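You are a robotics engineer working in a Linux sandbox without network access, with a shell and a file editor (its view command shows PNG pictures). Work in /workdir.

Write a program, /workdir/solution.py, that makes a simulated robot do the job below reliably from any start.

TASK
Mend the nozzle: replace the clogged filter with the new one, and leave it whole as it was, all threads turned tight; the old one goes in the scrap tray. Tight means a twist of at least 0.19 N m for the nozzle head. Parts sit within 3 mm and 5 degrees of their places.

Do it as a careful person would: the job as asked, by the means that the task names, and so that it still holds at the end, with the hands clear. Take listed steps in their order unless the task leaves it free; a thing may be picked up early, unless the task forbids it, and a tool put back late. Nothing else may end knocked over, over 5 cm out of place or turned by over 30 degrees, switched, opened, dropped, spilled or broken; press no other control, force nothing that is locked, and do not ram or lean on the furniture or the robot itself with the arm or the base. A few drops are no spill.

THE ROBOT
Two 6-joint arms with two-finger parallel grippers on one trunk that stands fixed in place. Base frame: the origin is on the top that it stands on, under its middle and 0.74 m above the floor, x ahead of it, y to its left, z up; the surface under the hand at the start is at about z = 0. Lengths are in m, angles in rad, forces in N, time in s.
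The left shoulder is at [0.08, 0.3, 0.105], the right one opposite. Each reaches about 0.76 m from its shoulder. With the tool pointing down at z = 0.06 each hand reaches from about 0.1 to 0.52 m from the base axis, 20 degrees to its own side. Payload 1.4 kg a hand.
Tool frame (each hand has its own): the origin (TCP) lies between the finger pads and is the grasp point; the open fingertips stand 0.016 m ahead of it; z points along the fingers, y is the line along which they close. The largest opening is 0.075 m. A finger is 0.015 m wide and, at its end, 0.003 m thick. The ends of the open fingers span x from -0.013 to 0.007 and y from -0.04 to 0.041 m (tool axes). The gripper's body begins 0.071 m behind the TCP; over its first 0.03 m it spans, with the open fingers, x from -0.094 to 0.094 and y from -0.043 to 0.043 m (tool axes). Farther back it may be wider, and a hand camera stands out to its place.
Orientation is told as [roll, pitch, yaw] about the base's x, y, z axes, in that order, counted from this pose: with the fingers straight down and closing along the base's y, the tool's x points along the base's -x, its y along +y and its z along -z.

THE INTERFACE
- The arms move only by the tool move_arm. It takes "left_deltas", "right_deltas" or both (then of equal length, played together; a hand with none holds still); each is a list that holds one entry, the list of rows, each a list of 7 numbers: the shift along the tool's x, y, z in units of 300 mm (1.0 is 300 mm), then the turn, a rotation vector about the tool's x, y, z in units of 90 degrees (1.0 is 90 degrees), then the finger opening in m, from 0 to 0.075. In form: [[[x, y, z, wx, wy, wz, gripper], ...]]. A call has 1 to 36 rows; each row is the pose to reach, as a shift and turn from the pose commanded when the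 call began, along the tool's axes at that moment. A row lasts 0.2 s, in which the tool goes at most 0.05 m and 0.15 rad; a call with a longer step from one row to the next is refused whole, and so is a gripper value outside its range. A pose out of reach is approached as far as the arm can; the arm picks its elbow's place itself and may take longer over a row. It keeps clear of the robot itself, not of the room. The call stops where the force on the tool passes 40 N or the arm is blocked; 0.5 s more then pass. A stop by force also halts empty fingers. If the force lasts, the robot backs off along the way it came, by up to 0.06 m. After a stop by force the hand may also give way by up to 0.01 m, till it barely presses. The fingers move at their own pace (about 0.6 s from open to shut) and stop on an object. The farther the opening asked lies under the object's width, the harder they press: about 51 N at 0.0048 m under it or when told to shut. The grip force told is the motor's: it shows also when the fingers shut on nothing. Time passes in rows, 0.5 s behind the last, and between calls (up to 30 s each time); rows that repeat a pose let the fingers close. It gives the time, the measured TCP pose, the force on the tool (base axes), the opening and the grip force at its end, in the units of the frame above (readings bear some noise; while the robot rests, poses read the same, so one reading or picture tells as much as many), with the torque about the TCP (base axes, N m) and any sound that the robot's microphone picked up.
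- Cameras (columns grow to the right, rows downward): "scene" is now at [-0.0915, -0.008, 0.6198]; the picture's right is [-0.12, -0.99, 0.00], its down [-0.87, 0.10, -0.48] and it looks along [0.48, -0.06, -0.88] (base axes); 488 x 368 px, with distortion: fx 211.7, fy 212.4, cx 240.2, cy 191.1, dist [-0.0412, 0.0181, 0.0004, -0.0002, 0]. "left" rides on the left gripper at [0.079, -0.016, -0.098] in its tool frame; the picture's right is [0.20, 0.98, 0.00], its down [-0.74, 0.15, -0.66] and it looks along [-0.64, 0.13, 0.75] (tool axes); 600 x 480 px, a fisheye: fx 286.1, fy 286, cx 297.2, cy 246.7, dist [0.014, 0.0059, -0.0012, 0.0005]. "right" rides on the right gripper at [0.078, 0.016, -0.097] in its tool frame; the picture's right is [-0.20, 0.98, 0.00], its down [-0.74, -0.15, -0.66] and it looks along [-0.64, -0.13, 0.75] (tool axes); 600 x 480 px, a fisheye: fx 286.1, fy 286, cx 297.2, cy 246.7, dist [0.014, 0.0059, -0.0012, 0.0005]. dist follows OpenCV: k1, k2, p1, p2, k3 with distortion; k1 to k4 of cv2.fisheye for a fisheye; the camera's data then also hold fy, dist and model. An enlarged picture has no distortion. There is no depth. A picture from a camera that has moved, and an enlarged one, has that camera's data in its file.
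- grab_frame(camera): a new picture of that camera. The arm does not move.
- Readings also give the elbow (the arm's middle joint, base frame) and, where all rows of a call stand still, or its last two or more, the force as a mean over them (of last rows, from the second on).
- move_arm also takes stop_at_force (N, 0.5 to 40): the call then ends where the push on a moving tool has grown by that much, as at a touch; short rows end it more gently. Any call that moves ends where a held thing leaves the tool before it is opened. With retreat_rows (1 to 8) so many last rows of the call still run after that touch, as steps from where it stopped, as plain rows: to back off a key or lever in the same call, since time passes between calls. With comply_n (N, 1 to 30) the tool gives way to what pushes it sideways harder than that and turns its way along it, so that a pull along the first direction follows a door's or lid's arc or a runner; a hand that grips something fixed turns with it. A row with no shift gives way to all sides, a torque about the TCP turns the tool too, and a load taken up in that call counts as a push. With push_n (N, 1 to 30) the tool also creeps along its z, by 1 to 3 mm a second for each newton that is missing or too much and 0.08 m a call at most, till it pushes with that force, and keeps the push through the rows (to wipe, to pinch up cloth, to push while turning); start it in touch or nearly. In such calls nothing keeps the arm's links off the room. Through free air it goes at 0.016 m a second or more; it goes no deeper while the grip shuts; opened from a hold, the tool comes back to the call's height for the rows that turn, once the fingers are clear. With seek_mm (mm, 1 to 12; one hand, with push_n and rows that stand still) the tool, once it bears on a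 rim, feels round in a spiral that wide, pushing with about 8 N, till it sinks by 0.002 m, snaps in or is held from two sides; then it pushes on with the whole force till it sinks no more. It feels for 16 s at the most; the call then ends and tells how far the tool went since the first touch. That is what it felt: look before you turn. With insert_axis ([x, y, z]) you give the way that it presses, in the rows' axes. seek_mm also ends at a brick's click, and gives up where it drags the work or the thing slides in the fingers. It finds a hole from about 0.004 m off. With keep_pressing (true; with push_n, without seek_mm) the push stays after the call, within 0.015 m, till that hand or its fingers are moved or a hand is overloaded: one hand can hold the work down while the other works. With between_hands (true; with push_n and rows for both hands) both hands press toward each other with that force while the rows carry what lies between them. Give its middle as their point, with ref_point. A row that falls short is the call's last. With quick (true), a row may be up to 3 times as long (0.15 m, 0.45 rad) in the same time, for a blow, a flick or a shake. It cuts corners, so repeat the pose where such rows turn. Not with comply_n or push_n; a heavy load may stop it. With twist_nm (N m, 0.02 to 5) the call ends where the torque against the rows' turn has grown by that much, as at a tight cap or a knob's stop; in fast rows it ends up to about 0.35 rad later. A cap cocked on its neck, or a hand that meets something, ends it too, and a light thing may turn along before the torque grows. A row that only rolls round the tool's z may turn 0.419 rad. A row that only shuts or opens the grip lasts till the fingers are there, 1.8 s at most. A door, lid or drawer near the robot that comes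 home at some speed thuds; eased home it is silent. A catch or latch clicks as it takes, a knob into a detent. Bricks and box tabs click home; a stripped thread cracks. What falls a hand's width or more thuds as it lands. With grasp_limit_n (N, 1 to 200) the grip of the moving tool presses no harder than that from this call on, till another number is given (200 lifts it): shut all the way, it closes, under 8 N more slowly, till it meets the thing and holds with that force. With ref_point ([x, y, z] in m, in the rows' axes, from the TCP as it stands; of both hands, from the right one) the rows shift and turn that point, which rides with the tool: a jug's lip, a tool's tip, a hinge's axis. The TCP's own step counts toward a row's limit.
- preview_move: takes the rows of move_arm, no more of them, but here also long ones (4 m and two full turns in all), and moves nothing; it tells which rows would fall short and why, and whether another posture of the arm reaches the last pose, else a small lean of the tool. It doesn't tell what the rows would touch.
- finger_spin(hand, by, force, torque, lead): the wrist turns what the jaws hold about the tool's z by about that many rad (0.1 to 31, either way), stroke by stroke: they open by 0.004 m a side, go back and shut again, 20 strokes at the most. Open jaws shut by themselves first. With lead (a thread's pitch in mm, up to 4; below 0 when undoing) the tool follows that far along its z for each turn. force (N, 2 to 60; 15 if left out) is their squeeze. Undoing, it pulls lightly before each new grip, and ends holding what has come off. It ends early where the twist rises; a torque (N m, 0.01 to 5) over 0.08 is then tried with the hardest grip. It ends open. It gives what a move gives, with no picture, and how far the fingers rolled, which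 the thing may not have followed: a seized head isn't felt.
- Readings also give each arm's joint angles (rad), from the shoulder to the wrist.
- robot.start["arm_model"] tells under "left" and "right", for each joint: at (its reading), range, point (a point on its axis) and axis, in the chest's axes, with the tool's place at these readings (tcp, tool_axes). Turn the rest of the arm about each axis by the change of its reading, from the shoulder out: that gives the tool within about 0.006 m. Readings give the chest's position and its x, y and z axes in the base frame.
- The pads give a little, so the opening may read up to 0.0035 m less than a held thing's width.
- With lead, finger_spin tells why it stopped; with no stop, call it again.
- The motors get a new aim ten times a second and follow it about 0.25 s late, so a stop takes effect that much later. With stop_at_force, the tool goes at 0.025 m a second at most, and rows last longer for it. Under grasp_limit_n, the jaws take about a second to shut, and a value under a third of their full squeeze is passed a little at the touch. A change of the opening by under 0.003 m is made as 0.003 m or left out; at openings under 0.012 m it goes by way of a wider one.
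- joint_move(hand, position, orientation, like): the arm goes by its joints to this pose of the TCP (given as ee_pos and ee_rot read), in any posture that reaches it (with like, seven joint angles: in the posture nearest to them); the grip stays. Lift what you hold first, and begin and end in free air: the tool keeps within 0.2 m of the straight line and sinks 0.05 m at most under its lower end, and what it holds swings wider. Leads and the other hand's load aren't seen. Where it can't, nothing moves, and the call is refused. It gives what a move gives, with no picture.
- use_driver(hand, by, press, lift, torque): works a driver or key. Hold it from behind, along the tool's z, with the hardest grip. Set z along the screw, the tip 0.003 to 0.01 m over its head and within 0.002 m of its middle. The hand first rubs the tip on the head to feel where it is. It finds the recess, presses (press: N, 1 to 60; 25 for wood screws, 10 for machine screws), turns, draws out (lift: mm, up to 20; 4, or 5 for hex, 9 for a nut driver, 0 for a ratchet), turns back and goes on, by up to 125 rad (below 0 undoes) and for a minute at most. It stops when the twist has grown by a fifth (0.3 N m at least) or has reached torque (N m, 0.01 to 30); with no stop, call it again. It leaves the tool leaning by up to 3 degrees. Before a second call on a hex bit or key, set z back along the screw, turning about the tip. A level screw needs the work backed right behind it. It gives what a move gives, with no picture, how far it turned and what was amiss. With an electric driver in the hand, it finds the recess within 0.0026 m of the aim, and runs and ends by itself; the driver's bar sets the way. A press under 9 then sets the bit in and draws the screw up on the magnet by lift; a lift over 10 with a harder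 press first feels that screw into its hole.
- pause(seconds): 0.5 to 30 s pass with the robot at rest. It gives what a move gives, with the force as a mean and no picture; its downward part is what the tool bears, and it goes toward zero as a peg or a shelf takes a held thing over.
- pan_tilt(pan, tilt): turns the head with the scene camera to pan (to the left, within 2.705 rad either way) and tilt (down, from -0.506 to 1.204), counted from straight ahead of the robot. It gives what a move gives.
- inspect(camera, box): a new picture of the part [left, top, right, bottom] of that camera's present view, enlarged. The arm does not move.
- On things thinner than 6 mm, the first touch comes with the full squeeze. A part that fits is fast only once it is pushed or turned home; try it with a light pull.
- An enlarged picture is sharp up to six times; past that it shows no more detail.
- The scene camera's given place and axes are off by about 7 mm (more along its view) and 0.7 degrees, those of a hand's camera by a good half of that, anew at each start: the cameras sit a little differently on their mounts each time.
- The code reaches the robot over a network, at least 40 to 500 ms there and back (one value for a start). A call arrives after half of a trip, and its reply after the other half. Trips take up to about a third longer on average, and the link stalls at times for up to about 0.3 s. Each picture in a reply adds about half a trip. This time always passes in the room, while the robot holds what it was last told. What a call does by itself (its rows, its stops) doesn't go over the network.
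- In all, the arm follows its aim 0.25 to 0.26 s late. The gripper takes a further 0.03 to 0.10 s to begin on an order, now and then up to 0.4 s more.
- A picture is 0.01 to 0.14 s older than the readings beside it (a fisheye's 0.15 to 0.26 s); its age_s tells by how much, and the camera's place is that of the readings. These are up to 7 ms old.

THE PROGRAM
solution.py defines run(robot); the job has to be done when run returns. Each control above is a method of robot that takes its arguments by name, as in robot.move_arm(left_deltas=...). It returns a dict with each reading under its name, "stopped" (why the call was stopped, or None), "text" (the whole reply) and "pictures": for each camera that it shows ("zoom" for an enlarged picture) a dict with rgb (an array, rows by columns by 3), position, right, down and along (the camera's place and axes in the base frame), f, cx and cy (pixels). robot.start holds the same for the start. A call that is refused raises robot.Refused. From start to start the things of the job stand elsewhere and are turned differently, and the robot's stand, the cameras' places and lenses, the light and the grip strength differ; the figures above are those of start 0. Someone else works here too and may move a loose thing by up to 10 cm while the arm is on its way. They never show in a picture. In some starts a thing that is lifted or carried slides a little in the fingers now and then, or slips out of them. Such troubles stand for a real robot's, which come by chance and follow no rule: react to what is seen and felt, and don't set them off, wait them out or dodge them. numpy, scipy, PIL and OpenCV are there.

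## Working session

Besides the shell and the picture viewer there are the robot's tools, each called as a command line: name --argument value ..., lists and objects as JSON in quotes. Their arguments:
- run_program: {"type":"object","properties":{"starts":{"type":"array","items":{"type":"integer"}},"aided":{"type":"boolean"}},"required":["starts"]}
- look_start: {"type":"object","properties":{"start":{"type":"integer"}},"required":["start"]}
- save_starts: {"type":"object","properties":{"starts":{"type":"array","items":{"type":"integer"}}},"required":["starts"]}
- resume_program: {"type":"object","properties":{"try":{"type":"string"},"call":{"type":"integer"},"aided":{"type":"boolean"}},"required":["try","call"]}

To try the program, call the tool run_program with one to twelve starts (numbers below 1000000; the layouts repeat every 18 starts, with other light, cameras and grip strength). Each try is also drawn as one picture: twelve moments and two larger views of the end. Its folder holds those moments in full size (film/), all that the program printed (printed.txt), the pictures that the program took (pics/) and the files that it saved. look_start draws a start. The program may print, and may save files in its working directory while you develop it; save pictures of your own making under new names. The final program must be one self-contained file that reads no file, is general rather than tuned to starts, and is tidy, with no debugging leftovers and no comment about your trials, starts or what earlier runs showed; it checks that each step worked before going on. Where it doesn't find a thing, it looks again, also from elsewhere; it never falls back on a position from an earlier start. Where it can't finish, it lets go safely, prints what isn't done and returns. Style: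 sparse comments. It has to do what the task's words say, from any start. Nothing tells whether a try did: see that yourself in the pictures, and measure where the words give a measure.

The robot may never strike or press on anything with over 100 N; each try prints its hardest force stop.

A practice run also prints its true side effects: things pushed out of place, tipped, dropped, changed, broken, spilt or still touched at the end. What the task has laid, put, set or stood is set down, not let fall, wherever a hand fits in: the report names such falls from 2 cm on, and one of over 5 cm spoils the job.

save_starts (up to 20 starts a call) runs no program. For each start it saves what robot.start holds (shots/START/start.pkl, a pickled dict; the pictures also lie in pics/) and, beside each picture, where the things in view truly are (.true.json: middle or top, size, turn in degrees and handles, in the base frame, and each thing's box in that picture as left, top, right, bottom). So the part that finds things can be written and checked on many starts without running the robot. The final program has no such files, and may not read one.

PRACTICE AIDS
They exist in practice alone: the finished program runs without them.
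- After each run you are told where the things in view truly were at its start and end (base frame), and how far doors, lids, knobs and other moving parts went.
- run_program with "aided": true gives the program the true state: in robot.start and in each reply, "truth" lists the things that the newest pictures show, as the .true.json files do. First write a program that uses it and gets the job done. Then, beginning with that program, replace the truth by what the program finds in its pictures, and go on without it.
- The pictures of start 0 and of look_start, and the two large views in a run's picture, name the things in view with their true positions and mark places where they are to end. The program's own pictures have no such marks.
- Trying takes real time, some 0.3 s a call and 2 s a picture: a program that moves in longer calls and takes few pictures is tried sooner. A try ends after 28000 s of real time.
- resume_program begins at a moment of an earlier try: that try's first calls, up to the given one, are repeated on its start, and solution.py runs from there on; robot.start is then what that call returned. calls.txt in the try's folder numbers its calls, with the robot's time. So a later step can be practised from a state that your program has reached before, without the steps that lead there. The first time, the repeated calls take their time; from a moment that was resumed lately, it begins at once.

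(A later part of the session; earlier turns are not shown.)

```bash
cd /workdir && cat src/a_geometry.py src/b_models.py src/c_vision.py
```

```text
"""Replace the clogged filter of the nozzle and put the nozzle together again."""
import cv2
import numpy as np
from numpy.linalg import inv, norm
from scipy.optimize import least_squares

UP = np.array([0., 0., 1.])


def pose(place=(0, 0, 0), turn=(0, 0, 0)):
    T = np.eye(4)
    T[:3, :3] = cv2.Rodrigues(np.array(turn, float))[0]
    T[:3, 3] = place
    return T


def rotvec(R):
    return cv2.Rodrigues(np.array(R, float))[0][:, 0]


def apply(T, points):
    return np.asarray(points, float) @ T[:3, :3].T + T[:3, 3]


def gap(A, B):
    """Shift and turn from pose A to pose B, along the base's axes."""
    return np.r_[B[:3, 3] - A[:3, 3], rotvec(B[:3, :3] @ A[:3, :3].T)]


def moved(T, shift, turn=(0, 0, 0)):
    S = pose(turn=turn) @ T
    S[:3, 3] = T[:3, 3] + shift
    return S


def spun(T, angle):
    return T @ pose(turn=angle * UP)


def wrap(angle):
    return (angle + np.pi) % (2 * np.pi) - np.pi


def heading(vector):
    return np.arctan2(vector[1], vector[0])


def grid(span, step):
    line = np.arange(-int(span / step), int(span / step) + 1) * step
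    return np.array([(x, y, 0.) for x in line for y in line])


def ring(radius, z, x=0., y=0., n=64):
    a = np.arange(n) * 2 * np.pi / n
    return np.c_[x + radius * np.cos(a), y + radius * np.sin(a), np.full(n, z)]


def box(xs, ys, zs):
    return np.array([(x, y, z) for x in xs for y in ys for z in zs], float)


def hull(profile, **options):
    return np.vstack([ring(radius, z, **options) for radius, z in profile])


def bevelled(x, y, foot, top, bevel):
    return np.vstack([box((a - x, x - a), (b - y, y - b), (foot + c, top - c))
                      for a, b, c in bevel * (1 - np.eye(3))])


# A model lists convex solids from back to front, as seen from the eye; one without a colour only hides others.
PLAIN, BLUE, GOLD, RED, DARK = np.array([(0, 0, 0), (-1, 0, 1), (1, 0, -1), (2, -1, -1), (-1, -1, -1)], float)


def band_model(eye):
    body = [(hull([(.0245, 0), (.0245, .044)]), GOLD), (ring(.0206, .044), PLAIN)]
    terminal = [(box((.024, .0315), (-.008, .008), (.012, .032)), PLAIN)]
    return body + terminal if eye[0] > .025 else terminal + body


def head_model(eye):
    return [(hull([(.02, 0), (.02, .031)]), PLAIN), (hull([(.02, .031), (.009, .0467)]), PLAIN),
            (hull([(.009, .0467), (.009, .0594), (.0048, .0654)]), PLAIN), (ring(.0014, .0654), DARK)]


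def filter_model(eye):
    return [(hull([(.009, 0), (.01, .001), (.01, .049), (.009, .05)]), PLAIN), (ring(.009, .05), PLAIN)]


def tray_model(eye):
    return [(box((-.055, .055), (-.055, .055), (0, .03)), RED), (box((-.052, .052), (-.052, .052), (.03,)), PLAIN)]


def fixture_model(eye):
    solids = [(bevelled(.0448, .065, 0, .012, .0011), BLUE)]
    for x in (-.0302, .0302):
        for y in (-.05235, .05235):
            solids += [(hull([(.0084, .012), (.0084, .0133)], x=x, y=y, n=32), PLAIN),
                       (hull([(.007, .0136), (.0065, .019)], x=x, y=y, n=12), None)]
    solids += [(box((-.01, .01), (.03, .047), (.017, .036)), None), (bevelled(.0361, .0361, .01, .0408, .003), BLUE)]
    if eye[0] < -.05:
        solids += [(box((-.0367,), (-.0314, .0314), (.02, .0345)), PLAIN)]
    return solids + [(hull([(.0291, .041), (.0291, .0605)], n=6), PLAIN)]


def nozzle_model(count):
    """The fixture with the first so many of filter, head and band on it."""
    collar = [(hull([(.02, .062), (.02, .074)]), PLAIN)]
    boss = [(hull([(.016, .074), (.016, .081), (.0135, .083)]), PLAIN), (ring(.011, .083), PLAIN)]
    head = [(corners + .074 * UP, colour) for corners, colour in head_model(None)]
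    top = [collar + boss,
           collar + boss + [(hull([(.0105, .083), (.0105, .104)]), None)],
           collar + head,
           [(hull([(.0245, .062), (.0245, .106)]), GOLD), (ring(.0206, .106), PLAIN)] + head[2:]][count]
    return lambda eye: fixture_model(eye) + top


def jaws(opening, sections):
    """Both fingers in the tool frame, from sections of (z, span in x, span outward from the pad)."""
    return [np.vstack([box(xs, side * (opening / 2 + np.array(ys)), (z,)) for z, xs, ys in sections])
            for side in (-1, 1)]


def fingertip_model(opening):
    tips = jaws(opening, [(.016, (-.0046, .0062), (0, .0028)), (-.003, (-.02155, .0063), (0, .00615))])
    roots = jaws(opening, [(-.002, (-.0215, .0073), (0, .007)), (-.023, (-.042, .008), (0, .018))])
    return lambda eye: [(tips[0], DARK), (roots[0], None), (tips[1], DARK), (roots[1], None)]


FINGER = [(.0165, (-.005, .007), (0, .0035)), (-.003, (-.023, .007), (0, .007)),
          (-.045, (-.065, .01), (0, .033)), (-.07, (-.065, .01), (0, .033))]
PALM = np.array([(x, y, z) for x in np.linspace(-.094, .094, 10) for y in (-.043, 0, .043) for z in (-.071, -.1)])


class View:
    """An enlarged picture, with the camera's pose, in which the outlines of models are found."""

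    def __init__(self, picture, camera=None, masks=()):
        self.rgb = picture['rgb']
        self.size = np.array(self.rgb.shape[1::-1])
        self.camera = camera_pose(picture) if camera is None else camera
        self.f, self.centre = picture['f'], np.array([picture['cx'], picture['cy']])
        self.masks = list(masks)
        self.image = cv2.GaussianBlur(self.rgb.astype(np.float32), (0, 0), .9)

    def pixels(self, points):
        local = (points - self.camera[:3, 3]) @ self.camera[:3, :3]
        return self.f * local[..., :2] / np.maximum(local[..., 2:], 1e-3) + self.centre

    def inside(self, uv, border=4):
        return ((uv > border) & (uv < self.size - 1 - border)).all(-1)

    def paint(self, canvas, points, value):
        corners = np.clip(self.pixels(points), -3000, 3000) * 16
        cv2.fillConvexPoly(canvas, cv2.convexHull(corners.round().astype(np.int32)), value, shift=4)

    def outline(self, model, T, step=4., masked=True):
        """Visible outline points of a model, their normals in the picture and the change of colour there."""
        model = model(apply(inv(T), self.camera[:3, 3]))
        order = np.full(self.rgb.shape[:2], -1, np.int16)
        found = []
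        for k, (corners, _) in enumerate(model):
            uv = self.pixels(apply(T, corners))
            i = cv2.convexHull(uv.astype(np.float32), returnPoints=False)[:, 0]
            i = np.r_[i, i[0]]
            sides = np.diff(uv[i], axis=0)
            lengths = norm(sides, axis=1)
            run = np.r_[0, np.cumsum(lengths)]
            at = np.arange(step / 2, min(run[-1], 6000), step)
            j = np.searchsorted(run, at) - 1
            part = ((at - run[j]) / lengths[j])[:, None]
            points = corners[i[j]] * (1 - part) + corners[i[j + 1]] * part
            found.append(np.c_[points, sides[j, ::-1] * [1, -1] / lengths[j, None], np.full(len(j), k)])
            self.paint(order, apply(T, corners), k)
        for corners in self.masks if masked else ():
            self.paint(order, corners, len(model))
        found = np.vstack(found)
        uv = self.pixels(apply(T, found[:, :3]))
        found, uv = found[self.inside(uv)], uv[self.inside(uv)]
        points, normals, solid = found[:, :3], found[:, 3:5], found[:, 5].astype(int)
        inner, outer = (order[tuple((uv + side * normals).round().astype(int).T[::-1])] for side in (-2, 2))
        colours = np.array([PLAIN if colour is None else colour for _, colour in model] + [PLAIN, PLAIN])
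        drawn = np.array([colour is not None for _, colour in model])
        seen = drawn[solid] & (inner <= solid) & (outer < solid)
        change = colours[outer] - colours[solid]
        change /= np.maximum(norm(change, axis=1, keepdims=True), 1e-6)
        return points[seen], normals[seen], change[seen]

    def edges(self, uv, normals, change, reach):
        """Distance along each normal to the likeliest edge, and that edge's strength."""
        t = np.arange(-reach - 1, reach + 1.1, .5)
        profile = 0
        for side in (-1.5, 0, 1.5):
            line = (uv + side * normals[:, ::-1] * [1, -1])[:, None] + t[:, None] * normals[:, None]
            profile += cv2.remap(self.image, line.astype(np.float32), None, cv2.INTER_LINEAR,
                                 borderMode=cv2.BORDER_REPLICATE) / 3
        slope = (profile[:, 2:] - profile[:, :-2]) / (profile.mean((1, 2), keepdims=True) + 15)
        g = np.where(change.any(1)[:, None], 1.4 * (slope * change[:, None]).sum(2), norm(slope, axis=2) / 1.7)
        peak = (g[:, 1:-1] >= g[:, :-2]) & (g[:, 1:-1] > g[:, 2:])
        worth = np.sqrt(np.maximum(g[:, 1:-1], 0)) * np.exp(-(t[2:-2] / reach) ** 2) * peak
        i, j = np.arange(len(uv)), worth.argmax(1) + 1
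        a, b, c = g[i, j - 1], g[i, j], g[i, j + 1]
        fine = np.clip(.25 * (a - c) / np.minimum(a - 2 * b + c, -1e-9), -.5, .5)
        return t[j + 1] + fine, np.where(worth.max(1) > 0, b, 0)

    def fit(self, model, T, shift, turn, reaches=(10, 7, 5, 3, 2), prior=None):
        """Pose that lays the outline on the picture's edges, and the share of the outline that agrees.

        shift and turn tell how far the pose may be off the prior, along the model's own axes."""
        prior = T if prior is None else prior
        firmness = np.r_[np.broadcast_to(shift, 3), np.broadcast_to(turn, 3)] ** -2.
        x = gap(np.eye(4), inv(prior) @ T)
        for reach in reaches:
            points, normals, change = self.outline(model, T)
            if len(points) < 15:
                return T, 0.
            uv = self.pixels(apply(T, points))
            offset, strength = self.edges(uv, normals, change, reach)
            goal = (uv * normals).sum(1) + offset

            def miss(x):
                return (self.pixels(apply(prior @ pose(x[:3], x[3:]), points)) * normals).sum(1) - goal

            for softness in (2, 3, 4, 4):
                r = miss(x)
                J = np.array([(miss(x + 1e-5 * e) - r) / 1e-5 for e in np.eye(6)]).T
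                w = np.clip(strength / .03, 0, 1) ** 2 / (1 + (r / max(reach / softness, .8)) ** 2) ** 2 / 4
                x = x - np.linalg.solve(J.T @ (J * w[:, None]) + np.diag(firmness), J.T @ (w * r) + firmness * x)
            T = prior @ pose(x[:3], x[3:])
        return T, float(np.mean((abs(miss(x)) < 1.2) & (strength > .012)))

    def slopes(self, blur):
        image = cv2.GaussianBlur(self.image, (0, 0), blur)
        level = cv2.GaussianBlur(image.mean(2), (0, 0), 3 * blur)[..., None] + 15
        return [cv2.Sobel(image, cv2.CV_32F, i, 1 - i) / 8 * blur / level for i in (1, 0)]

    def match(self, model, T, shifts, slopes):
        """For each shift of the model, how much of its outline runs along edges."""
        points, normals, change = self.outline(model, T, 5., masked=False)
        if len(points) < 15:
            return np.zeros(len(shifts))
        uv = self.pixels(apply(T, points) + shifts[:, None]).astype(np.float32)
        gx, gy = (cv2.remap(slope, uv, None, cv2.INTER_LINEAR) for slope in slopes)
        nx, ny = normals.T[:, :, None].astype(np.float32)
        across, along = gx * nx + gy * ny, gx * ny - gy * nx
        g = np.where(change.any(1), 1.4 * (across * change).sum(2), (norm(across, axis=2) - norm(along, axis=2)) / 1.7)
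        return (g / (abs(g) + .02)).mean(1)

    def locate(self, model, T, span, shift, turn):
        """Search the level round a pose for the model, and fit it there."""
        scale = norm(T[:3, 3] - self.camera[:3, 3]) / self.f
        shifts = grid(span, max(4 * scale, span / 25))
        T = moved(T, shifts[self.match(model, T, shifts, self.slopes(4)).argmax()])
        return self.fit(model, T, shift, turn, (18, 13, 9, 6, 4, 3, 2))


def camera_pose(picture):
    axes = np.c_[picture['right'], picture['down'], picture['along']]
    return pose(picture['position'], rotvec(axes))
```

```bash
cd /workdir && cat src/d_arm.py src/e_bench.py
```

```text
class Trouble(Exception):
    """A step went wrong."""


JOINTS = [0, 1, 3, 4, 5, 6]
PAD = np.array([-.001, 0, .008])  # where a held part's axis runs between the pads
WIDE = .075


def grasp_pose(point, yaw, lean=0.):
    """Tool pose with the pads at this point, the fingers leaning toward the heading yaw."""
    return pose(point, yaw * UP) @ pose(turn=(0, np.pi - lean, 0)) @ pose(-PAD)


class Arm:
    """One arm. Poses are true ones: its readings, corrected by what its camera has shown."""

    def __init__(self, robot, side):
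        self.robot, self.side, self.reading = robot, side, robot.start
        model, chest = robot.start['arm_model'][side], np.array(robot.start['chest position'])
        axes, points, self.zero, self.limits = (np.array(model[key])[JOINTS] for key in ('axis', 'point', 'at', 'range'))
        self.axes, self.points = axes / norm(axes, axis=1, keepdims=True), points + chest
        self.home = pose(model['tcp'] + chest, rotvec(np.transpose(model['tool_axes'])))
        self.base = self.points[0] * [1, 1, 0]
        self.offsets, self.aim, self.opening = np.zeros(6), self.joints, WIDE
        self.lens = robot.start['pictures'][side]
        self.mount = inv(self.tool) @ camera_pose(self.lens)
        self.calibrated = False
        self.load = self.held = None

    @property
    def joints(self):
        return np.array(self.reading[self.side + '_joint angles'])[JOINTS]

    @property
    def width(self):
        return self.reading[self.side + '_grip_width']

    @property
    def twist(self):
        return self.reading[self.side + '_wrist_torque'][2]

    @property
    def tool(self):
        return self.forward(self.joints)

    @property
    def target(self):
        return self.forward(self.aim)

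    def chain(self, q):
        """Tool pose and Jacobian by the arm's own model."""
        T, axes, points = np.eye(4), [], []
        for axis, point, angle in zip(self.axes, self.points, q - self.zero):
            axes.append(T[:3, :3] @ axis)
            points.append(apply(T, point))
            T = T @ pose(point, axis * angle) @ pose(-point)
        T = T @ self.home
        return T, np.c_[np.cross(axes, T[:3, 3] - points), axes].T

    def forward(self, q):
        return self.chain(q + self.offsets)[0]

    def bearing(self, point):
        return heading(point - self.base)

    def solve(self, T, margin=.07):
        """Joint angles that reach a pose with room to spare, or None."""
        bearing, sign = self.bearing(T[:3, 3]), self.axes[0, 2]
        q = np.array([sign * bearing, .3, 1.5, 1., 1.57, -sign * wrap(heading(T[:3, 1]) - np.pi / 2 - bearing)])
        for _ in range(25):
            F, J = self.chain(q + self.offsets)
            miss = gap(F, T)
            if abs(miss).max() < 5e-5:
                free = (q > self.limits[:, 0] + margin).all() and (q < self.limits[:, 1] - margin).all()
                return q if free and q[2] > 7 * margin else None
            step = np.linalg.solve(J.T @ J + 1e-5 * np.eye(6), J.T @ miss)
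            q = q + step * min(1, .5 / abs(step).max())

    def lifted(self, T, rise):
        """The pose so much higher, leant outward and drawn in as far as the reach demands."""
        bearing = self.bearing(T[:3, 3])
        outward = np.array([np.cos(bearing), np.sin(bearing), 0])
        for inward in np.arange(0, .2, .03):
            for lean in np.arange(0, .45, .05):
                S = moved(T, rise * UP - inward * outward, lean * np.cross(outward, UP))
                if self.solve(S) is not None:
                    return S

    def sweep(self, start, goal, step=.025, turn=.13):
        """Joint angles, row by row, of a move by the joints."""
        count = max(norm(gap(self.forward(start), self.forward(goal))[:3]) / step, abs(goal - start).max() / turn, 1)
        while True:
            path = [start + (goal - start) * part for part in np.linspace(0, 1, int(np.ceil(count)) + 1)]
            poses = [self.chain(q)[0] for q in path]
            if all(norm(d[:3]) < 1.5 * step and norm(d[3:]) < .145 for d in map(gap, poses, poses[1:])):
                return path[1:]
            count *= 1.2

    def follow(self, corners, step=.025, turn=.13, **options):
        """Move through these joint angles; True if a stop that was asked for ended it."""
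        path = [q for a, b in zip([self.aim] + corners, corners) for q in self.sweep(a, b, step, turn)]
        for i in range(0, len(path), 34):
            part = path[i:i + 34]
            back = inv(self.chain(self.aim)[0])
            steps = [back @ self.chain(q)[0] for q in part + part[-1:] * 2]
            rows = [np.r_[D[:3, 3] / .3, rotvec(D[:3, :3]) * 2 / np.pi, self.opening].tolist() for D in steps]
            self.reading = self.robot.move_arm(**{self.side + '_deltas': [rows]}, **options)
            stopped = self.reading['stopped']
            self.aim = self.joints if stopped else part[-1]
            if self.load and self.width < 2 * self.load.radius - .008:
                load, self.load = self.load, None
                raise Trouble(f'the {load.name} slipped out of the fingers')
            if stopped and 'twist_nm' not in options:
                raise Trouble(f'the {self.side} arm was stopped: {stopped}')
            if stopped:
                return True
        return False

    def reach(self, T):
        q = self.solve(T, .02)
        if q is None:
            raise Trouble(f'a pose is out of reach of the {self.side} arm')
        return q

    def straight(self, T, step=.015):
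        start, goal = self.target, self.reach(T)
        way = gap(start, T)
        count = int(max(norm(way[:3]) / step, norm(way[3:]) / .1)) + 1
        corners = [self.solve(moved(start, *np.split(way * i / count, 2)), 0) for i in range(1, count)]
        self.follow([q for q in corners if q is not None] + [goal])

    def settle(self, T, within=.001):
        """Go to a pose, and push on against the joints' sag and friction till the readings agree."""
        if abs(gap(self.target, T)).max() > 2e-4:
            self.straight(T)
        goal = self.aim
        for attempt in range(8):
            miss = gap(self.tool, T)
            if norm(miss[:2]) < within and abs(miss[2]) < 1.5 * within and norm(miss[3:]) < 12 * within:
                return
            self.follow([goal + np.clip(goal - self.joints, -.04, .04) * (1 if attempt < 4 else .6)])
            self.aim = goal

    def lower(self, T):
        """Go down to a pose and on till the load bears; tells how far above the pose that was."""
        self.straight(T, .008)
        for _ in range(6):
            height = self.tool[2, 3]
            self.straight(moved(self.target, -.003 * UP))
            if height - self.tool[2, 3] < .001:
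                break
        return self.tool[2, 3] - T[2, 3]

    def shut(self, force):
        self.opening = 0.
        self.follow([self.aim], grasp_limit_n=force)

    def open(self, opening):
        if self.opening != min(opening, WIDE):
            self.opening, self.load = min(opening, WIDE), None
            self.follow([self.aim])

    def bulk(self, opening=None):
        """Points on the hand and its load, in the tool frame."""
        opening = max(self.opening, self.width) if opening is None else opening
        points = [PALM]
        for finger in jaws(opening, FINGER):
            points += [finger] + [finger[4:8] + part * (finger[8:12] - finger[4:8]) for part in (.25, .5, .75)]
        if self.load:
            points.append(apply(self.held, hull([(self.load.radius, 0), (self.load.radius, self.load.height / 2)], n=12)))
        return np.vstack(points)

    def look(self, point, radius):
        """An enlarged picture from the hand's camera of the ball round this point."""
        tool, lens = self.tool, self.lens
        local = apply(inv(tool @ self.mount), point)
        middle = lens['f'] * np.arctan2(norm(local[:2]), local[2]) * local[:2] / norm(local[:2])
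        half = np.clip(lens['f'] * radius / norm(local), 50, 200)
        middle = np.clip(middle + [lens['cx'], lens['cy']], half, np.array(lens['rgb'].shape[1::-1]) - half)
        reply = self.robot.inspect(camera=self.side, box=np.r_[middle - half, middle + half].astype(int).tolist())
        hidden = [apply(tool, finger) for finger in jaws(self.width + .0005, FINGER)]
        if self.load:
            hidden += [apply(tool @ self.held, corners) for corners, _ in self.load.model(UP)]
        return View(reply['pictures']['zoom'], tool @ self.mount, hidden)


class Thing:
    """Something upright on the table or in the nozzle; its place is the pose of its foot."""

    def __init__(self, name, model, radius, height, seat=0., grip=0., leans=()):
        self.name, self.model, self.radius, self.height = name, model, radius, height
        self.seat, self.grip, self.leans = seat, grip, leans
        self.place = None


def levelled(T, height=0.):
    return pose((*T[:2, 3], height), heading(T[:3, 0]) * UP)


def clearance(points, posts):
    """Least distance of points from upright cylinders, each given as x, y, radius and top."""
    beside = norm(points[:, None, :2] - posts[:, :2], axis=2) - posts[:, 2]
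    above = points[:, None, 2] - posts[:, 3]
    return np.where((beside > 0) & (above > 0), np.hypot(beside, above), np.maximum(beside, above)).min()


class Bench:
    """What is known of the things, and how the hands move among them."""

    def __init__(self, robot):
        self.robot = robot
        self.left, self.right = Arm(robot, 'left'), Arm(robot, 'right')
        self.band = Thing('heater band', band_model, .0245, .044, .062, .026, (.3, .15, .45))
        self.head = Thing('nozzle head', head_model, .02, .066, .074, .018, (0., .15, .3, .45))
        self.old, self.new = (Thing(name, filter_model, .01, .05, .054, .042, (.15, .3, .45, .6))
                              for name in ('clogged filter', 'new filter'))
        self.tray = Thing('scrap tray', tray_model, .078, .03)
        self.things = [self.band, self.head, self.old, self.new, self.tray]
        self.stack = [self.old, self.head, self.band]
        self.nozzle = None

    def set_nozzle(self, T):
        self.nozzle = T
        for thing in self.stack:
            yaw = heading((T if thing.place is None else thing.place)[:3, 0]) - heading(T[:3, 0])
            thing.place = T @ pose(thing.seat * UP, yaw * UP)

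    def posts(self, apart=None):
        """Upright cylinders round what a hand must not meet, but for any that stand at one place."""
        posts = [(0, 0, .03, .7), (0, 0, .05, .03)]
        if self.nozzle is not None:
            posts += [(*self.nozzle[:2, 3], radius, top) for radius, top in ((.08, .02), (.05, .042), (.03, .083))]
        for thing in self.things:
            if thing.place is not None and thing not in (self.left.load, self.right.load):
                posts.append((*thing.place[:2, 3], thing.radius, thing.place[2, 3] + thing.height))
        posts = np.array(posts)
        return posts if apart is None else posts[norm(posts[:, :2] - apart[:2, 3], axis=1) > .03]

    def travel(self, arm, goal):
        """Go to a pose by the lowest way that keeps clear of everything."""
        if goal is None:
            raise Trouble(f'a place is out of reach of the {arm.side} arm')
        ends, end = (arm.target, goal), arm.reach(goal)
        points, posts = arm.bulk(), self.posts()

        def room(path):
            return min(clearance(apply(arm.forward(q), points), posts) for q in path)

        lows = [apply(T, points)[:, 2].min() for T in ends]
        near = norm(gap(*ends)[:2]) < .02
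        wanted = min(.025, room([arm.aim, end]) - .004)
        for level in (0., .085, .11, .14, .17, .2)[0 if near else 1:]:
            vias = [arm.lifted(T, level - low) for T, low in zip(ends, lows) if low < level]
            if all(T is not None for T in vias):
                corners = [arm.reach(T) for T in vias for _ in range(2)] + [end]
                if room([q for a, b in zip([arm.aim] + corners, corners) for q in arm.sweep(a, b)]) > wanted:
                    arm.follow(corners)
                    return
        raise Trouble(f'there is no free way for the {arm.side} arm')

    def rest(self, arm):
        """Draw the hand back to its own side, out of the head camera's view of the work."""
        bearing = .8 * np.sign(arm.base[1])
        goal = grasp_pose(arm.base + (.2 * np.cos(bearing), .2 * np.sin(bearing), .16), bearing, .1)
        if norm(gap(arm.target, goal)[:3]) > .02:
            self.travel(arm, goal)

    def stance(self, arm, thing, held, place, turns, rise=.03):
        """The easiest turn of a place about its axis that lets the hand come down on it, or None."""
        points, posts = arm.bulk(2 * thing.radius + .03), self.posts(place)
        options = []
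        for turn in turns:
            T = spun(place, turn) @ inv(held)
            q = arm.solve(T)
            room = clearance(apply(T, points), posts)
            if q is not None and room > .005 and arm.solve(moved(T, rise * UP)) is not None:
                options.append((abs(q[5]) + 60 * max(.03 - room, 0), turn))
        return min(options)[1] if options else None

    def calibrate(self, arm):
        """Find how the camera sits by the fingertips, and the joints' errors by views of the nozzle."""
        arm.open(.04)
        view = arm.look(apply(arm.tool, PAD), .05)
        view.camera, view.masks = arm.mount, []
        model = fingertip_model(arm.width)
        shifts = np.vstack([grid(.011, .0015) + z * UP for z in np.arange(-.0105, .011, .0015)])
        T = pose(shifts[view.match(model, np.eye(4), shifts, view.slopes(2.5)).argmax()])
        T, quality = view.fit(model, T, .006, .002, (7, 5, 3, 2, 2), np.eye(4))
        if quality < .5:
            raise Trouble(f'the {arm.side} camera does not show its fingertips')
        arm.mount = inv(T) @ arm.mount
        arm.open(WIDE)

        start, sights = levelled(self.nozzle), []
        for turn in (0, 1.4, -1.4, .7, -.7):
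            if len(sights) == 3:
                break
            T = grasp_pose(start[:3, 3] + .13 * UP, arm.bearing(start[:3, 3]) + turn)
            self.travel(arm, arm.lifted(T, .05))
            seen = self.nozzle_from(arm, .035, .02, .06)
            if seen is not None:
                sights.append((arm.joints, inv(arm.tool) @ seen @ pose(.05 * UP)))
        if len(sights) < 2:
            raise Trouble(f'the {arm.side} camera does not show the nozzle')

        def misses(x):
            nozzle = moved(start, (*x[9:11], .05), x[11] * UP)
            seen = [gap(nozzle, arm.chain(q + x[:6])[0] @ pose(turn=x[6:9]) @ T) for q, T in sights]
            return np.r_[np.ravel(seen / np.repeat([.0007, .007], 3)), x / np.repeat([.03, .006, .012, .03], [6, 3, 2, 1])]

        x = least_squares(misses, np.zeros(12), loss='soft_l1', x_scale=.01, jac='3-point').x
        arm.offsets, arm.mount, arm.calibrated = x[:6], pose(turn=x[6:9]) @ arm.mount, True
        self.set_nozzle(moved(start, (*x[9:11], 0), x[11] * UP))

    def nozzle_from(self, arm, span, shift, turn):
        view = arm.look(self.nozzle[:3, 3] + .05 * UP, .105)
        T, quality = view.locate(nozzle_model(len(self.stack)), levelled(self.nozzle), span, shift, turn)
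        return T if quality > .45 else None

    def see(self, arm, thing, span=.03):
        """Look for a thing near its known place, and note where it is now."""
        if thing in self.stack or thing is None:
            T = self.nozzle_from(arm, .01, .005, .01)
            if T is not None:
                self.set_nozzle(T)
            return T is not None
        view = arm.look(thing.place[:3, 3] + thing.height / 2 * UP, thing.radius + .025 + span)
        turn = (.012, .012, .2 if thing in (self.band, self.tray) else 1e-4)
        T, quality = view.locate(thing.model, levelled(thing.place, thing.place[2, 3]), span, .006, turn)
        if quality > .5:
            thing.place = T
        return quality > .5

    def see_load(self, arm):
        """Note how the load sits in the fingers now."""
        thing, T = arm.load, arm.tool @ arm.held
        view = arm.look(apply(T, thing.height / 2 * UP), .05)
        view.masks = []
        T, quality = view.fit(thing.model, T, .005, (.1, .1, 1e-4), (25, 18, 12, 8, 5, 3, 2))
        if quality > .4:
            arm.held = inv(arm.tool) @ T
        return quality > .4
```

```bash
cd /workdir && cat src/f_finder.py src/g_job.py dev/tail.py dev/e7.py
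```

```text
class Finder(Bench):
    """Finds the things, and free places, on the table."""

    def survey(self):
        """Enlarged pictures of the table from the head, with the arms drawn back."""
        for arm in (self.left, self.right):
            self.rest(arm)
        whole, views = View(self.robot.start['pictures']['scene']), []
        for xs in ((.03, .3), (.26, .56)):
            for ys in ((-.38, .07), (.01, .46)):
                uv = np.clip(whole.pixels(box(xs, ys, (0, .06))), 0, whole.size)
                reply = self.robot.inspect(camera='scene', box=np.r_[uv.min(0), uv.max(0)].astype(int).tolist())
                views.append(View(reply['pictures']['zoom']))
        return views

    def find_nozzle(self):
        self.survey()
        truth = lambda n: [t for t in self.robot.start['truth'] if t['name'] == n and 'centre' in t][0]
        self.set_nozzle(pose(np.array(truth('nozzle head')['centre']) * [1, 1, 0]))
        self.tray.place = pose(np.array(truth('scrap tray')['centre']) * [1, 1, 0], np.radians(truth('scrap tray')['yaw']) * UP)
        self.new.place = pose(np.array(truth('filter')['centre']) * [1, 1, 0])

    def find(self, thing):
        raise Trouble(f'lost the {thing.name}')

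    def free_place(self, arm, thing):
        spots = grid(.2, .01) + self.nozzle[:3, 3] * [1, 1, 0]
        posts = self.posts()
        room = (norm(spots[:, None, :2] - posts[:, :2], axis=2) - posts[:, 2]).min(1)
        radius = norm(spots - arm.base, axis=1)
        good = (room > .07) & (radius > .17) & (radius < .32) & (spots[:, 0] < self.nozzle[0, 3] + .02) & (spots[:, 1] > self.nozzle[1, 3] - .05)
        return pose(spots[good][norm(spots[good] - self.nozzle[:3, 3] - [0, .05, 0], axis=1).argmin()])


AROUND = np.arange(-15, 16) * .2
STROKE = 1.75  # half the wrist's turn in one stroke
TRAVEL = .006  # how far the thread draws the head down


class Job(Finder):

    def hold(self, arm, thing, goal=None):
        """The thing's pose in the tool frame for a grasp that suits its place, and the goal if given."""
        turns = AROUND if thing is not self.band else np.r_[np.arange(-2, 3) * .2, np.pi + np.arange(-2, 3) * .2]
        for lean in thing.leans:
            held = inv(grasp_pose(thing.grip * UP, 0, lean))
            turn = self.stance(arm, thing, held, thing.place, turns)
            if turn is not None and (goal is None or self.stance(arm, thing, held, goal, AROUND) is not None):
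                return spun(held, -turn)

    def approach(self, arm, thing, goal=None):
        """Bring the open fingers round a thing, wherever it is now; gives its pose in the tool frame."""
        for _ in range(6):
            held = self.hold(arm, thing, goal)
            if held is None:
                raise Trouble(f'the {thing.name} is out of reach')
            arm.open(2 * thing.radius + .035)
            expected = thing.place
            top = max(other.height + other.seat - thing.seat for other in self.stack) if thing in self.stack else thing.height
            over = arm.lifted(thing.place @ inv(held), top - thing.grip + .03)
            self.travel(arm, over)
            if not self.see(arm, thing):
                self.find(thing)
            elif norm(gap(expected, thing.place)[:2]) < .015:
                arm.straight(moved(thing.place @ inv(held), .005 * UP))
                if self.see(arm, thing, .012):
                    arm.settle(thing.place @ inv(held), .0012)
                    return held
                arm.straight(over)
        raise Trouble(f'the hand does not get to the {thing.name}')

    def grip(self, arm, thing, force=25):
        arm.shut(force)
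        if abs(arm.width - 2 * thing.radius + .001) > .003:
            arm.open(WIDE)
            arm.straight(arm.lifted(arm.target, .06))
            raise Trouble(f'the fingers missed the {thing.name}')
        arm.load, arm.held = thing, inv(arm.tool) @ thing.place

    def top(self):
        return max([.083] + [thing.seat + thing.height for thing in self.stack])

    def lift(self, arm):
        """Raise the load clear of the nozzle or the table."""
        thing, rise = arm.load, .025
        if thing in self.stack:
            self.stack.remove(thing)
            rise = self.top() + .016 - apply(arm.tool @ arm.held, np.zeros(3))[2]
        goal = arm.lifted(arm.tool, rise)
        arm.settle(goal, .003)
        if not self.see_load(arm):
            print('load not seen')

    def take(self, arm, thing, goal=None):
        self.approach(arm, thing, goal)
        self.grip(arm, thing)
        self.lift(arm)

    def release(self, arm):
        thing = arm.load
        thing.place = arm.tool @ arm.held
        top = max(thing.place[2, 3] + thing.height, self.top() if thing in self.stack else 0)
        arm.open(2 * thing.radius + .03)
        arm.straight(arm.lifted(arm.tool, top + .035 - arm.tool[2, 3]))

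    def set_down(self, arm, place):
        thing = arm.load
        yaw = heading((arm.tool @ arm.held)[:3, 0]) - arm.bearing(arm.tool[:3, 3]) + arm.bearing(place[:3, 3])
        turn = self.stance(arm, thing, arm.held, place, AROUND)
        if turn is None:
            raise Trouble(f'there is no room to set the {thing.name} down')
        place = spun(place, turn)
        self.travel(arm, arm.lifted(place @ inv(arm.held), .05))
        self.see_load(arm)
        arm.settle(moved(place @ inv(arm.held), .014 * UP), .002)
        arm.lower(place @ inv(arm.held))
        self.release(arm)
        if not self.see(arm, thing): print('not seen')

    def insert(self, arm, turns, seat):
        """Lower the load into or over what is in the nozzle, till it bears at the seat's height."""
        thing, top = arm.load, self.top()
        turn = self.stance(arm, thing, arm.held, self.nozzle @ pose(seat * UP), turns, top + .01 - seat)
        if turn is None:
            raise Trouble(f'the {thing.name} cannot be brought to the nozzle')

        def at(height):
            return self.nozzle @ pose(height * UP, turn * UP) @ inv(arm.held)

        self.travel(arm, arm.lifted(at(top), .018))
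        for attempt in range(4):
            for _ in range(4):
                self.see(arm, None)
                self.see_load(arm)
                miss = gap(arm.tool @ arm.held, at(top + .005) @ arm.held)
                if norm(miss[:2]) < (.0008 if thing is self.new else .002) and abs(miss[2]) < .004:
                    break
                arm.settle(at(top + .005), .0006 if thing is self.new else .0015)
            arm.straight(at(top - .012), .006)
            if gap(at(top - .012), arm.tool)[2] < .008:
                short = arm.lower(at(seat))
                if short < .003:
                    self.stack.append(thing)
                    return
            print('blocked')
            arm.settle(at(top + .008), .002)
        raise Trouble(f'the {thing.name} does not go home')

    def round_head(self, arm, start, end, rise=0.):
        """Joint angles that turn the hand about the nozzle's axis."""
        bearing = arm.bearing(self.nozzle[:3, 3]) - heading(self.nozzle[:3, 0])
        height = self.head.seat + TRAVEL + self.head.grip
        parts = np.linspace(0, 1, int(abs(end - start) / .125) + 2)
        return [arm.reach(self.nozzle @ grasp_pose((height + part * rise) * UP, bearing + start + part * (end - start)))
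                for part in parts]

    def regrip(self, arm, angle):
        """Open the fingers round the head, turn the hand to this angle and grip it there."""
        arm.open(.058)
        now = wrap(heading(arm.target[:3, 1]) - np.pi / 2 - arm.bearing(self.nozzle[:3, 3]))
        path = self.round_head(arm, now, angle)
        arm.follow(path)
        arm.settle(arm.target, .002)
        self.grip(arm, self.head, 200)

    def unscrew(self):
        arm, head = self.left, self.head
        self.approach(arm, head)
        for stroke in range(16):
            self.regrip(arm, -STROKE)
            arm.follow(self.round_head(arm, -STROKE, STROKE, .001))
            if stroke > 2:
                here, height = arm.target, arm.tool[2, 3]
                arm.straight(moved(here, .02 * UP))
                if arm.tool[2, 3] - height > .007:
                    head.place = self.nozzle @ pose((head.seat + TRAVEL) * UP)
                    arm.held = inv(moved(arm.tool, (height - arm.tool[2, 3]) * UP)) @ head.place
                    self.lift(arm)
                    return
                arm.straight(here)
        raise Trouble('the nozzle head does not come off')

    def tighten(self):
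        """Screw the head on till the twist, less what free running takes, is well over what is asked."""
        arm, running = self.left, []
        self.set_nozzle(self.nozzle)
        for stroke in range(14):
            self.regrip(arm, STROKE)
            if not arm.follow(self.round_head(arm, STROKE, -STROKE, -.004), twist_nm=.2):
                running.append(arm.twist)
                continue
            self.regrip(arm, STROKE)
            twists = [0.]
            for angle in STROKE - np.arange(1, 16) * .06:
                arm.follow(self.round_head(arm, angle, angle)[-1:])
                twists.append(arm.twist - np.median(running or [.1]))
                if np.mean(twists[-2:]) > .29:
                    print('tight', stroke, np.round(running, 2), np.round(twists, 2))
                    return
            print('not yet', stroke, np.round(twists, 2))
        raise Trouble('the nozzle head does not get tight')

    def mend(self):
        arm = self.left
        self.find_nozzle()
        self.calibrate(arm)
        self.take(arm, self.band)
        self.set_down(arm, self.free_place(arm, self.band))
        self.unscrew()
        self.set_down(arm, self.free_place(arm, self.head))
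        spot = moved(levelled(self.tray.place, .004), -.015 * np.r_[np.cos(arm.bearing(self.tray.place[:3, 3])), np.sin(arm.bearing(self.tray.place[:3, 3])), 0])
        self.take(arm, self.old, spot)
        self.set_down(arm, spot)
        self.take(arm, self.new)
        self.insert(arm, AROUND, self.new.seat)
        self.release(arm)
        self.take(arm, self.head)
        self.insert(arm, AROUND, self.head.seat + TRAVEL)
        self.tighten()
        self.release(arm)
        self.take(arm, self.band)
        self.insert(arm, [0.], self.band.seat)
        self.release(arm)
        self.see(arm, None)
        self.rest(arm)


def run(robot):
    try:
        Job(robot).mend()
    except Trouble as trouble:
        print('Not done:', trouble)


import pickle as _pk, time as _tm, traceback as _tb, sys as _sys
_LOG = []
def _stack():
    f = _sys._getframe(2); o = []
    while f and len(o) < 6:
        o.append(f.f_code.co_name); f = f.f_back
    return o
class _Robot:
    def __init__(s, r): s._r = r; s.start = r.start; s.Refused = r.Refused; s.n = 0
    def __getattr__(s, k):
        def call(**a):
            r = getattr(s._r, k)(**a); s.n += 1
            e = {x: y for x, y in r.items() if x not in ('pictures', 'text') and not x.startswith('chest')}
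            e['sound'] = [l for l in r['text'].split('\n') if 'sound' in l]
            if e['sound']: print('   SOUND', s.n, e['sound'], _stack()[1:4])
            _LOG.append(dict(kind=k, n=s.n, args={x: y for x, y in a.items() if 'deltas' not in x}, reply=e, stack=_stack()))
            return r
        return call
_init, _fit = View.__init__, View.fit
def _i(s, picture, *a, **k):
    _init(s, picture, *a, **k); s._pic = {x: y for x, y in picture.items() if x != 'rgb'}
    s._pic['jpg'] = cv2.imencode('.jpg', picture['rgb'], [1, 97, cv2.IMWRITE_JPEG_SAMPLING_FACTOR, cv2.IMWRITE_JPEG_SAMPLING_FACTOR_444])[1]; s._n = len(_LOG)
    if _LOG and _LOG[-1]['kind'] in ('inspect', 'grab_frame') and 'pic' not in _LOG[-1]: s._e = _LOG[-1]; s._e.update(pic=s._pic, camera=s.camera, masks=s.masks, fits=[])
def _f(s, model, T, *a, **k):
    r = _fit(s, model, T, *a, **k)
    if hasattr(s, '_e'): s._e['fits'].append(dict(solids=model(apply(inv(r[0]), s.camera[:3, 3])), guess=T, T=r[0], q=r[1], camera=s.camera, masks=s.masks, name=model.__qualname__, stack=_stack()))
    return r
View.__init__, View.fit = _i, _f
_follow = Arm.follow
def _fo(s, *a, **k):
    goal = a[0][-1]
    try: return _follow(s, *a, **k)
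    finally: _LOG[-1].update(goal=s.forward(goal), tool=s.tool, held=s.held if s.load else None, load=s.load and s.load.name, side=s.side, qgoal=goal)
Arm.follow = _fo
_run = run
def run(robot):
    t = _tm.process_time(); r = _Robot(robot)
    try: _run(r)
    except Exception: print(_tb.format_exc()[-1500:])
    print('calls', r.n, 'cpu', round(_tm.process_time() - t))
    _pk.dump(dict(log=_LOG, start=robot.start), open('log.pkl', 'wb'))

def run(robot):
    import pickle
    b=Bench(robot); a=b.left; out=[]
    b.rest(a)
    for r,z,lean in((.28,.15,0),(.44,.1,.4)):
        q0=a.solve(grasp_pose(a.base+(r*np.cos(1.2),r*np.sin(1.2),z),1.2,lean+.1)); a.follow([q0])
        sg=np.array([1,1,1,-1,1,1])
        for d in [-.08]+list(-.08+.008*np.arange(1,11))+[.06,.061,.061]+list(.06-.008*np.arange(1,9))+[-.06,.04,-.06,0]:
            a.follow([q0+d*sg]); out.append((r,d,a.joints-a.aim))
    pickle.dump(out,open('log.pkl','wb'))
```

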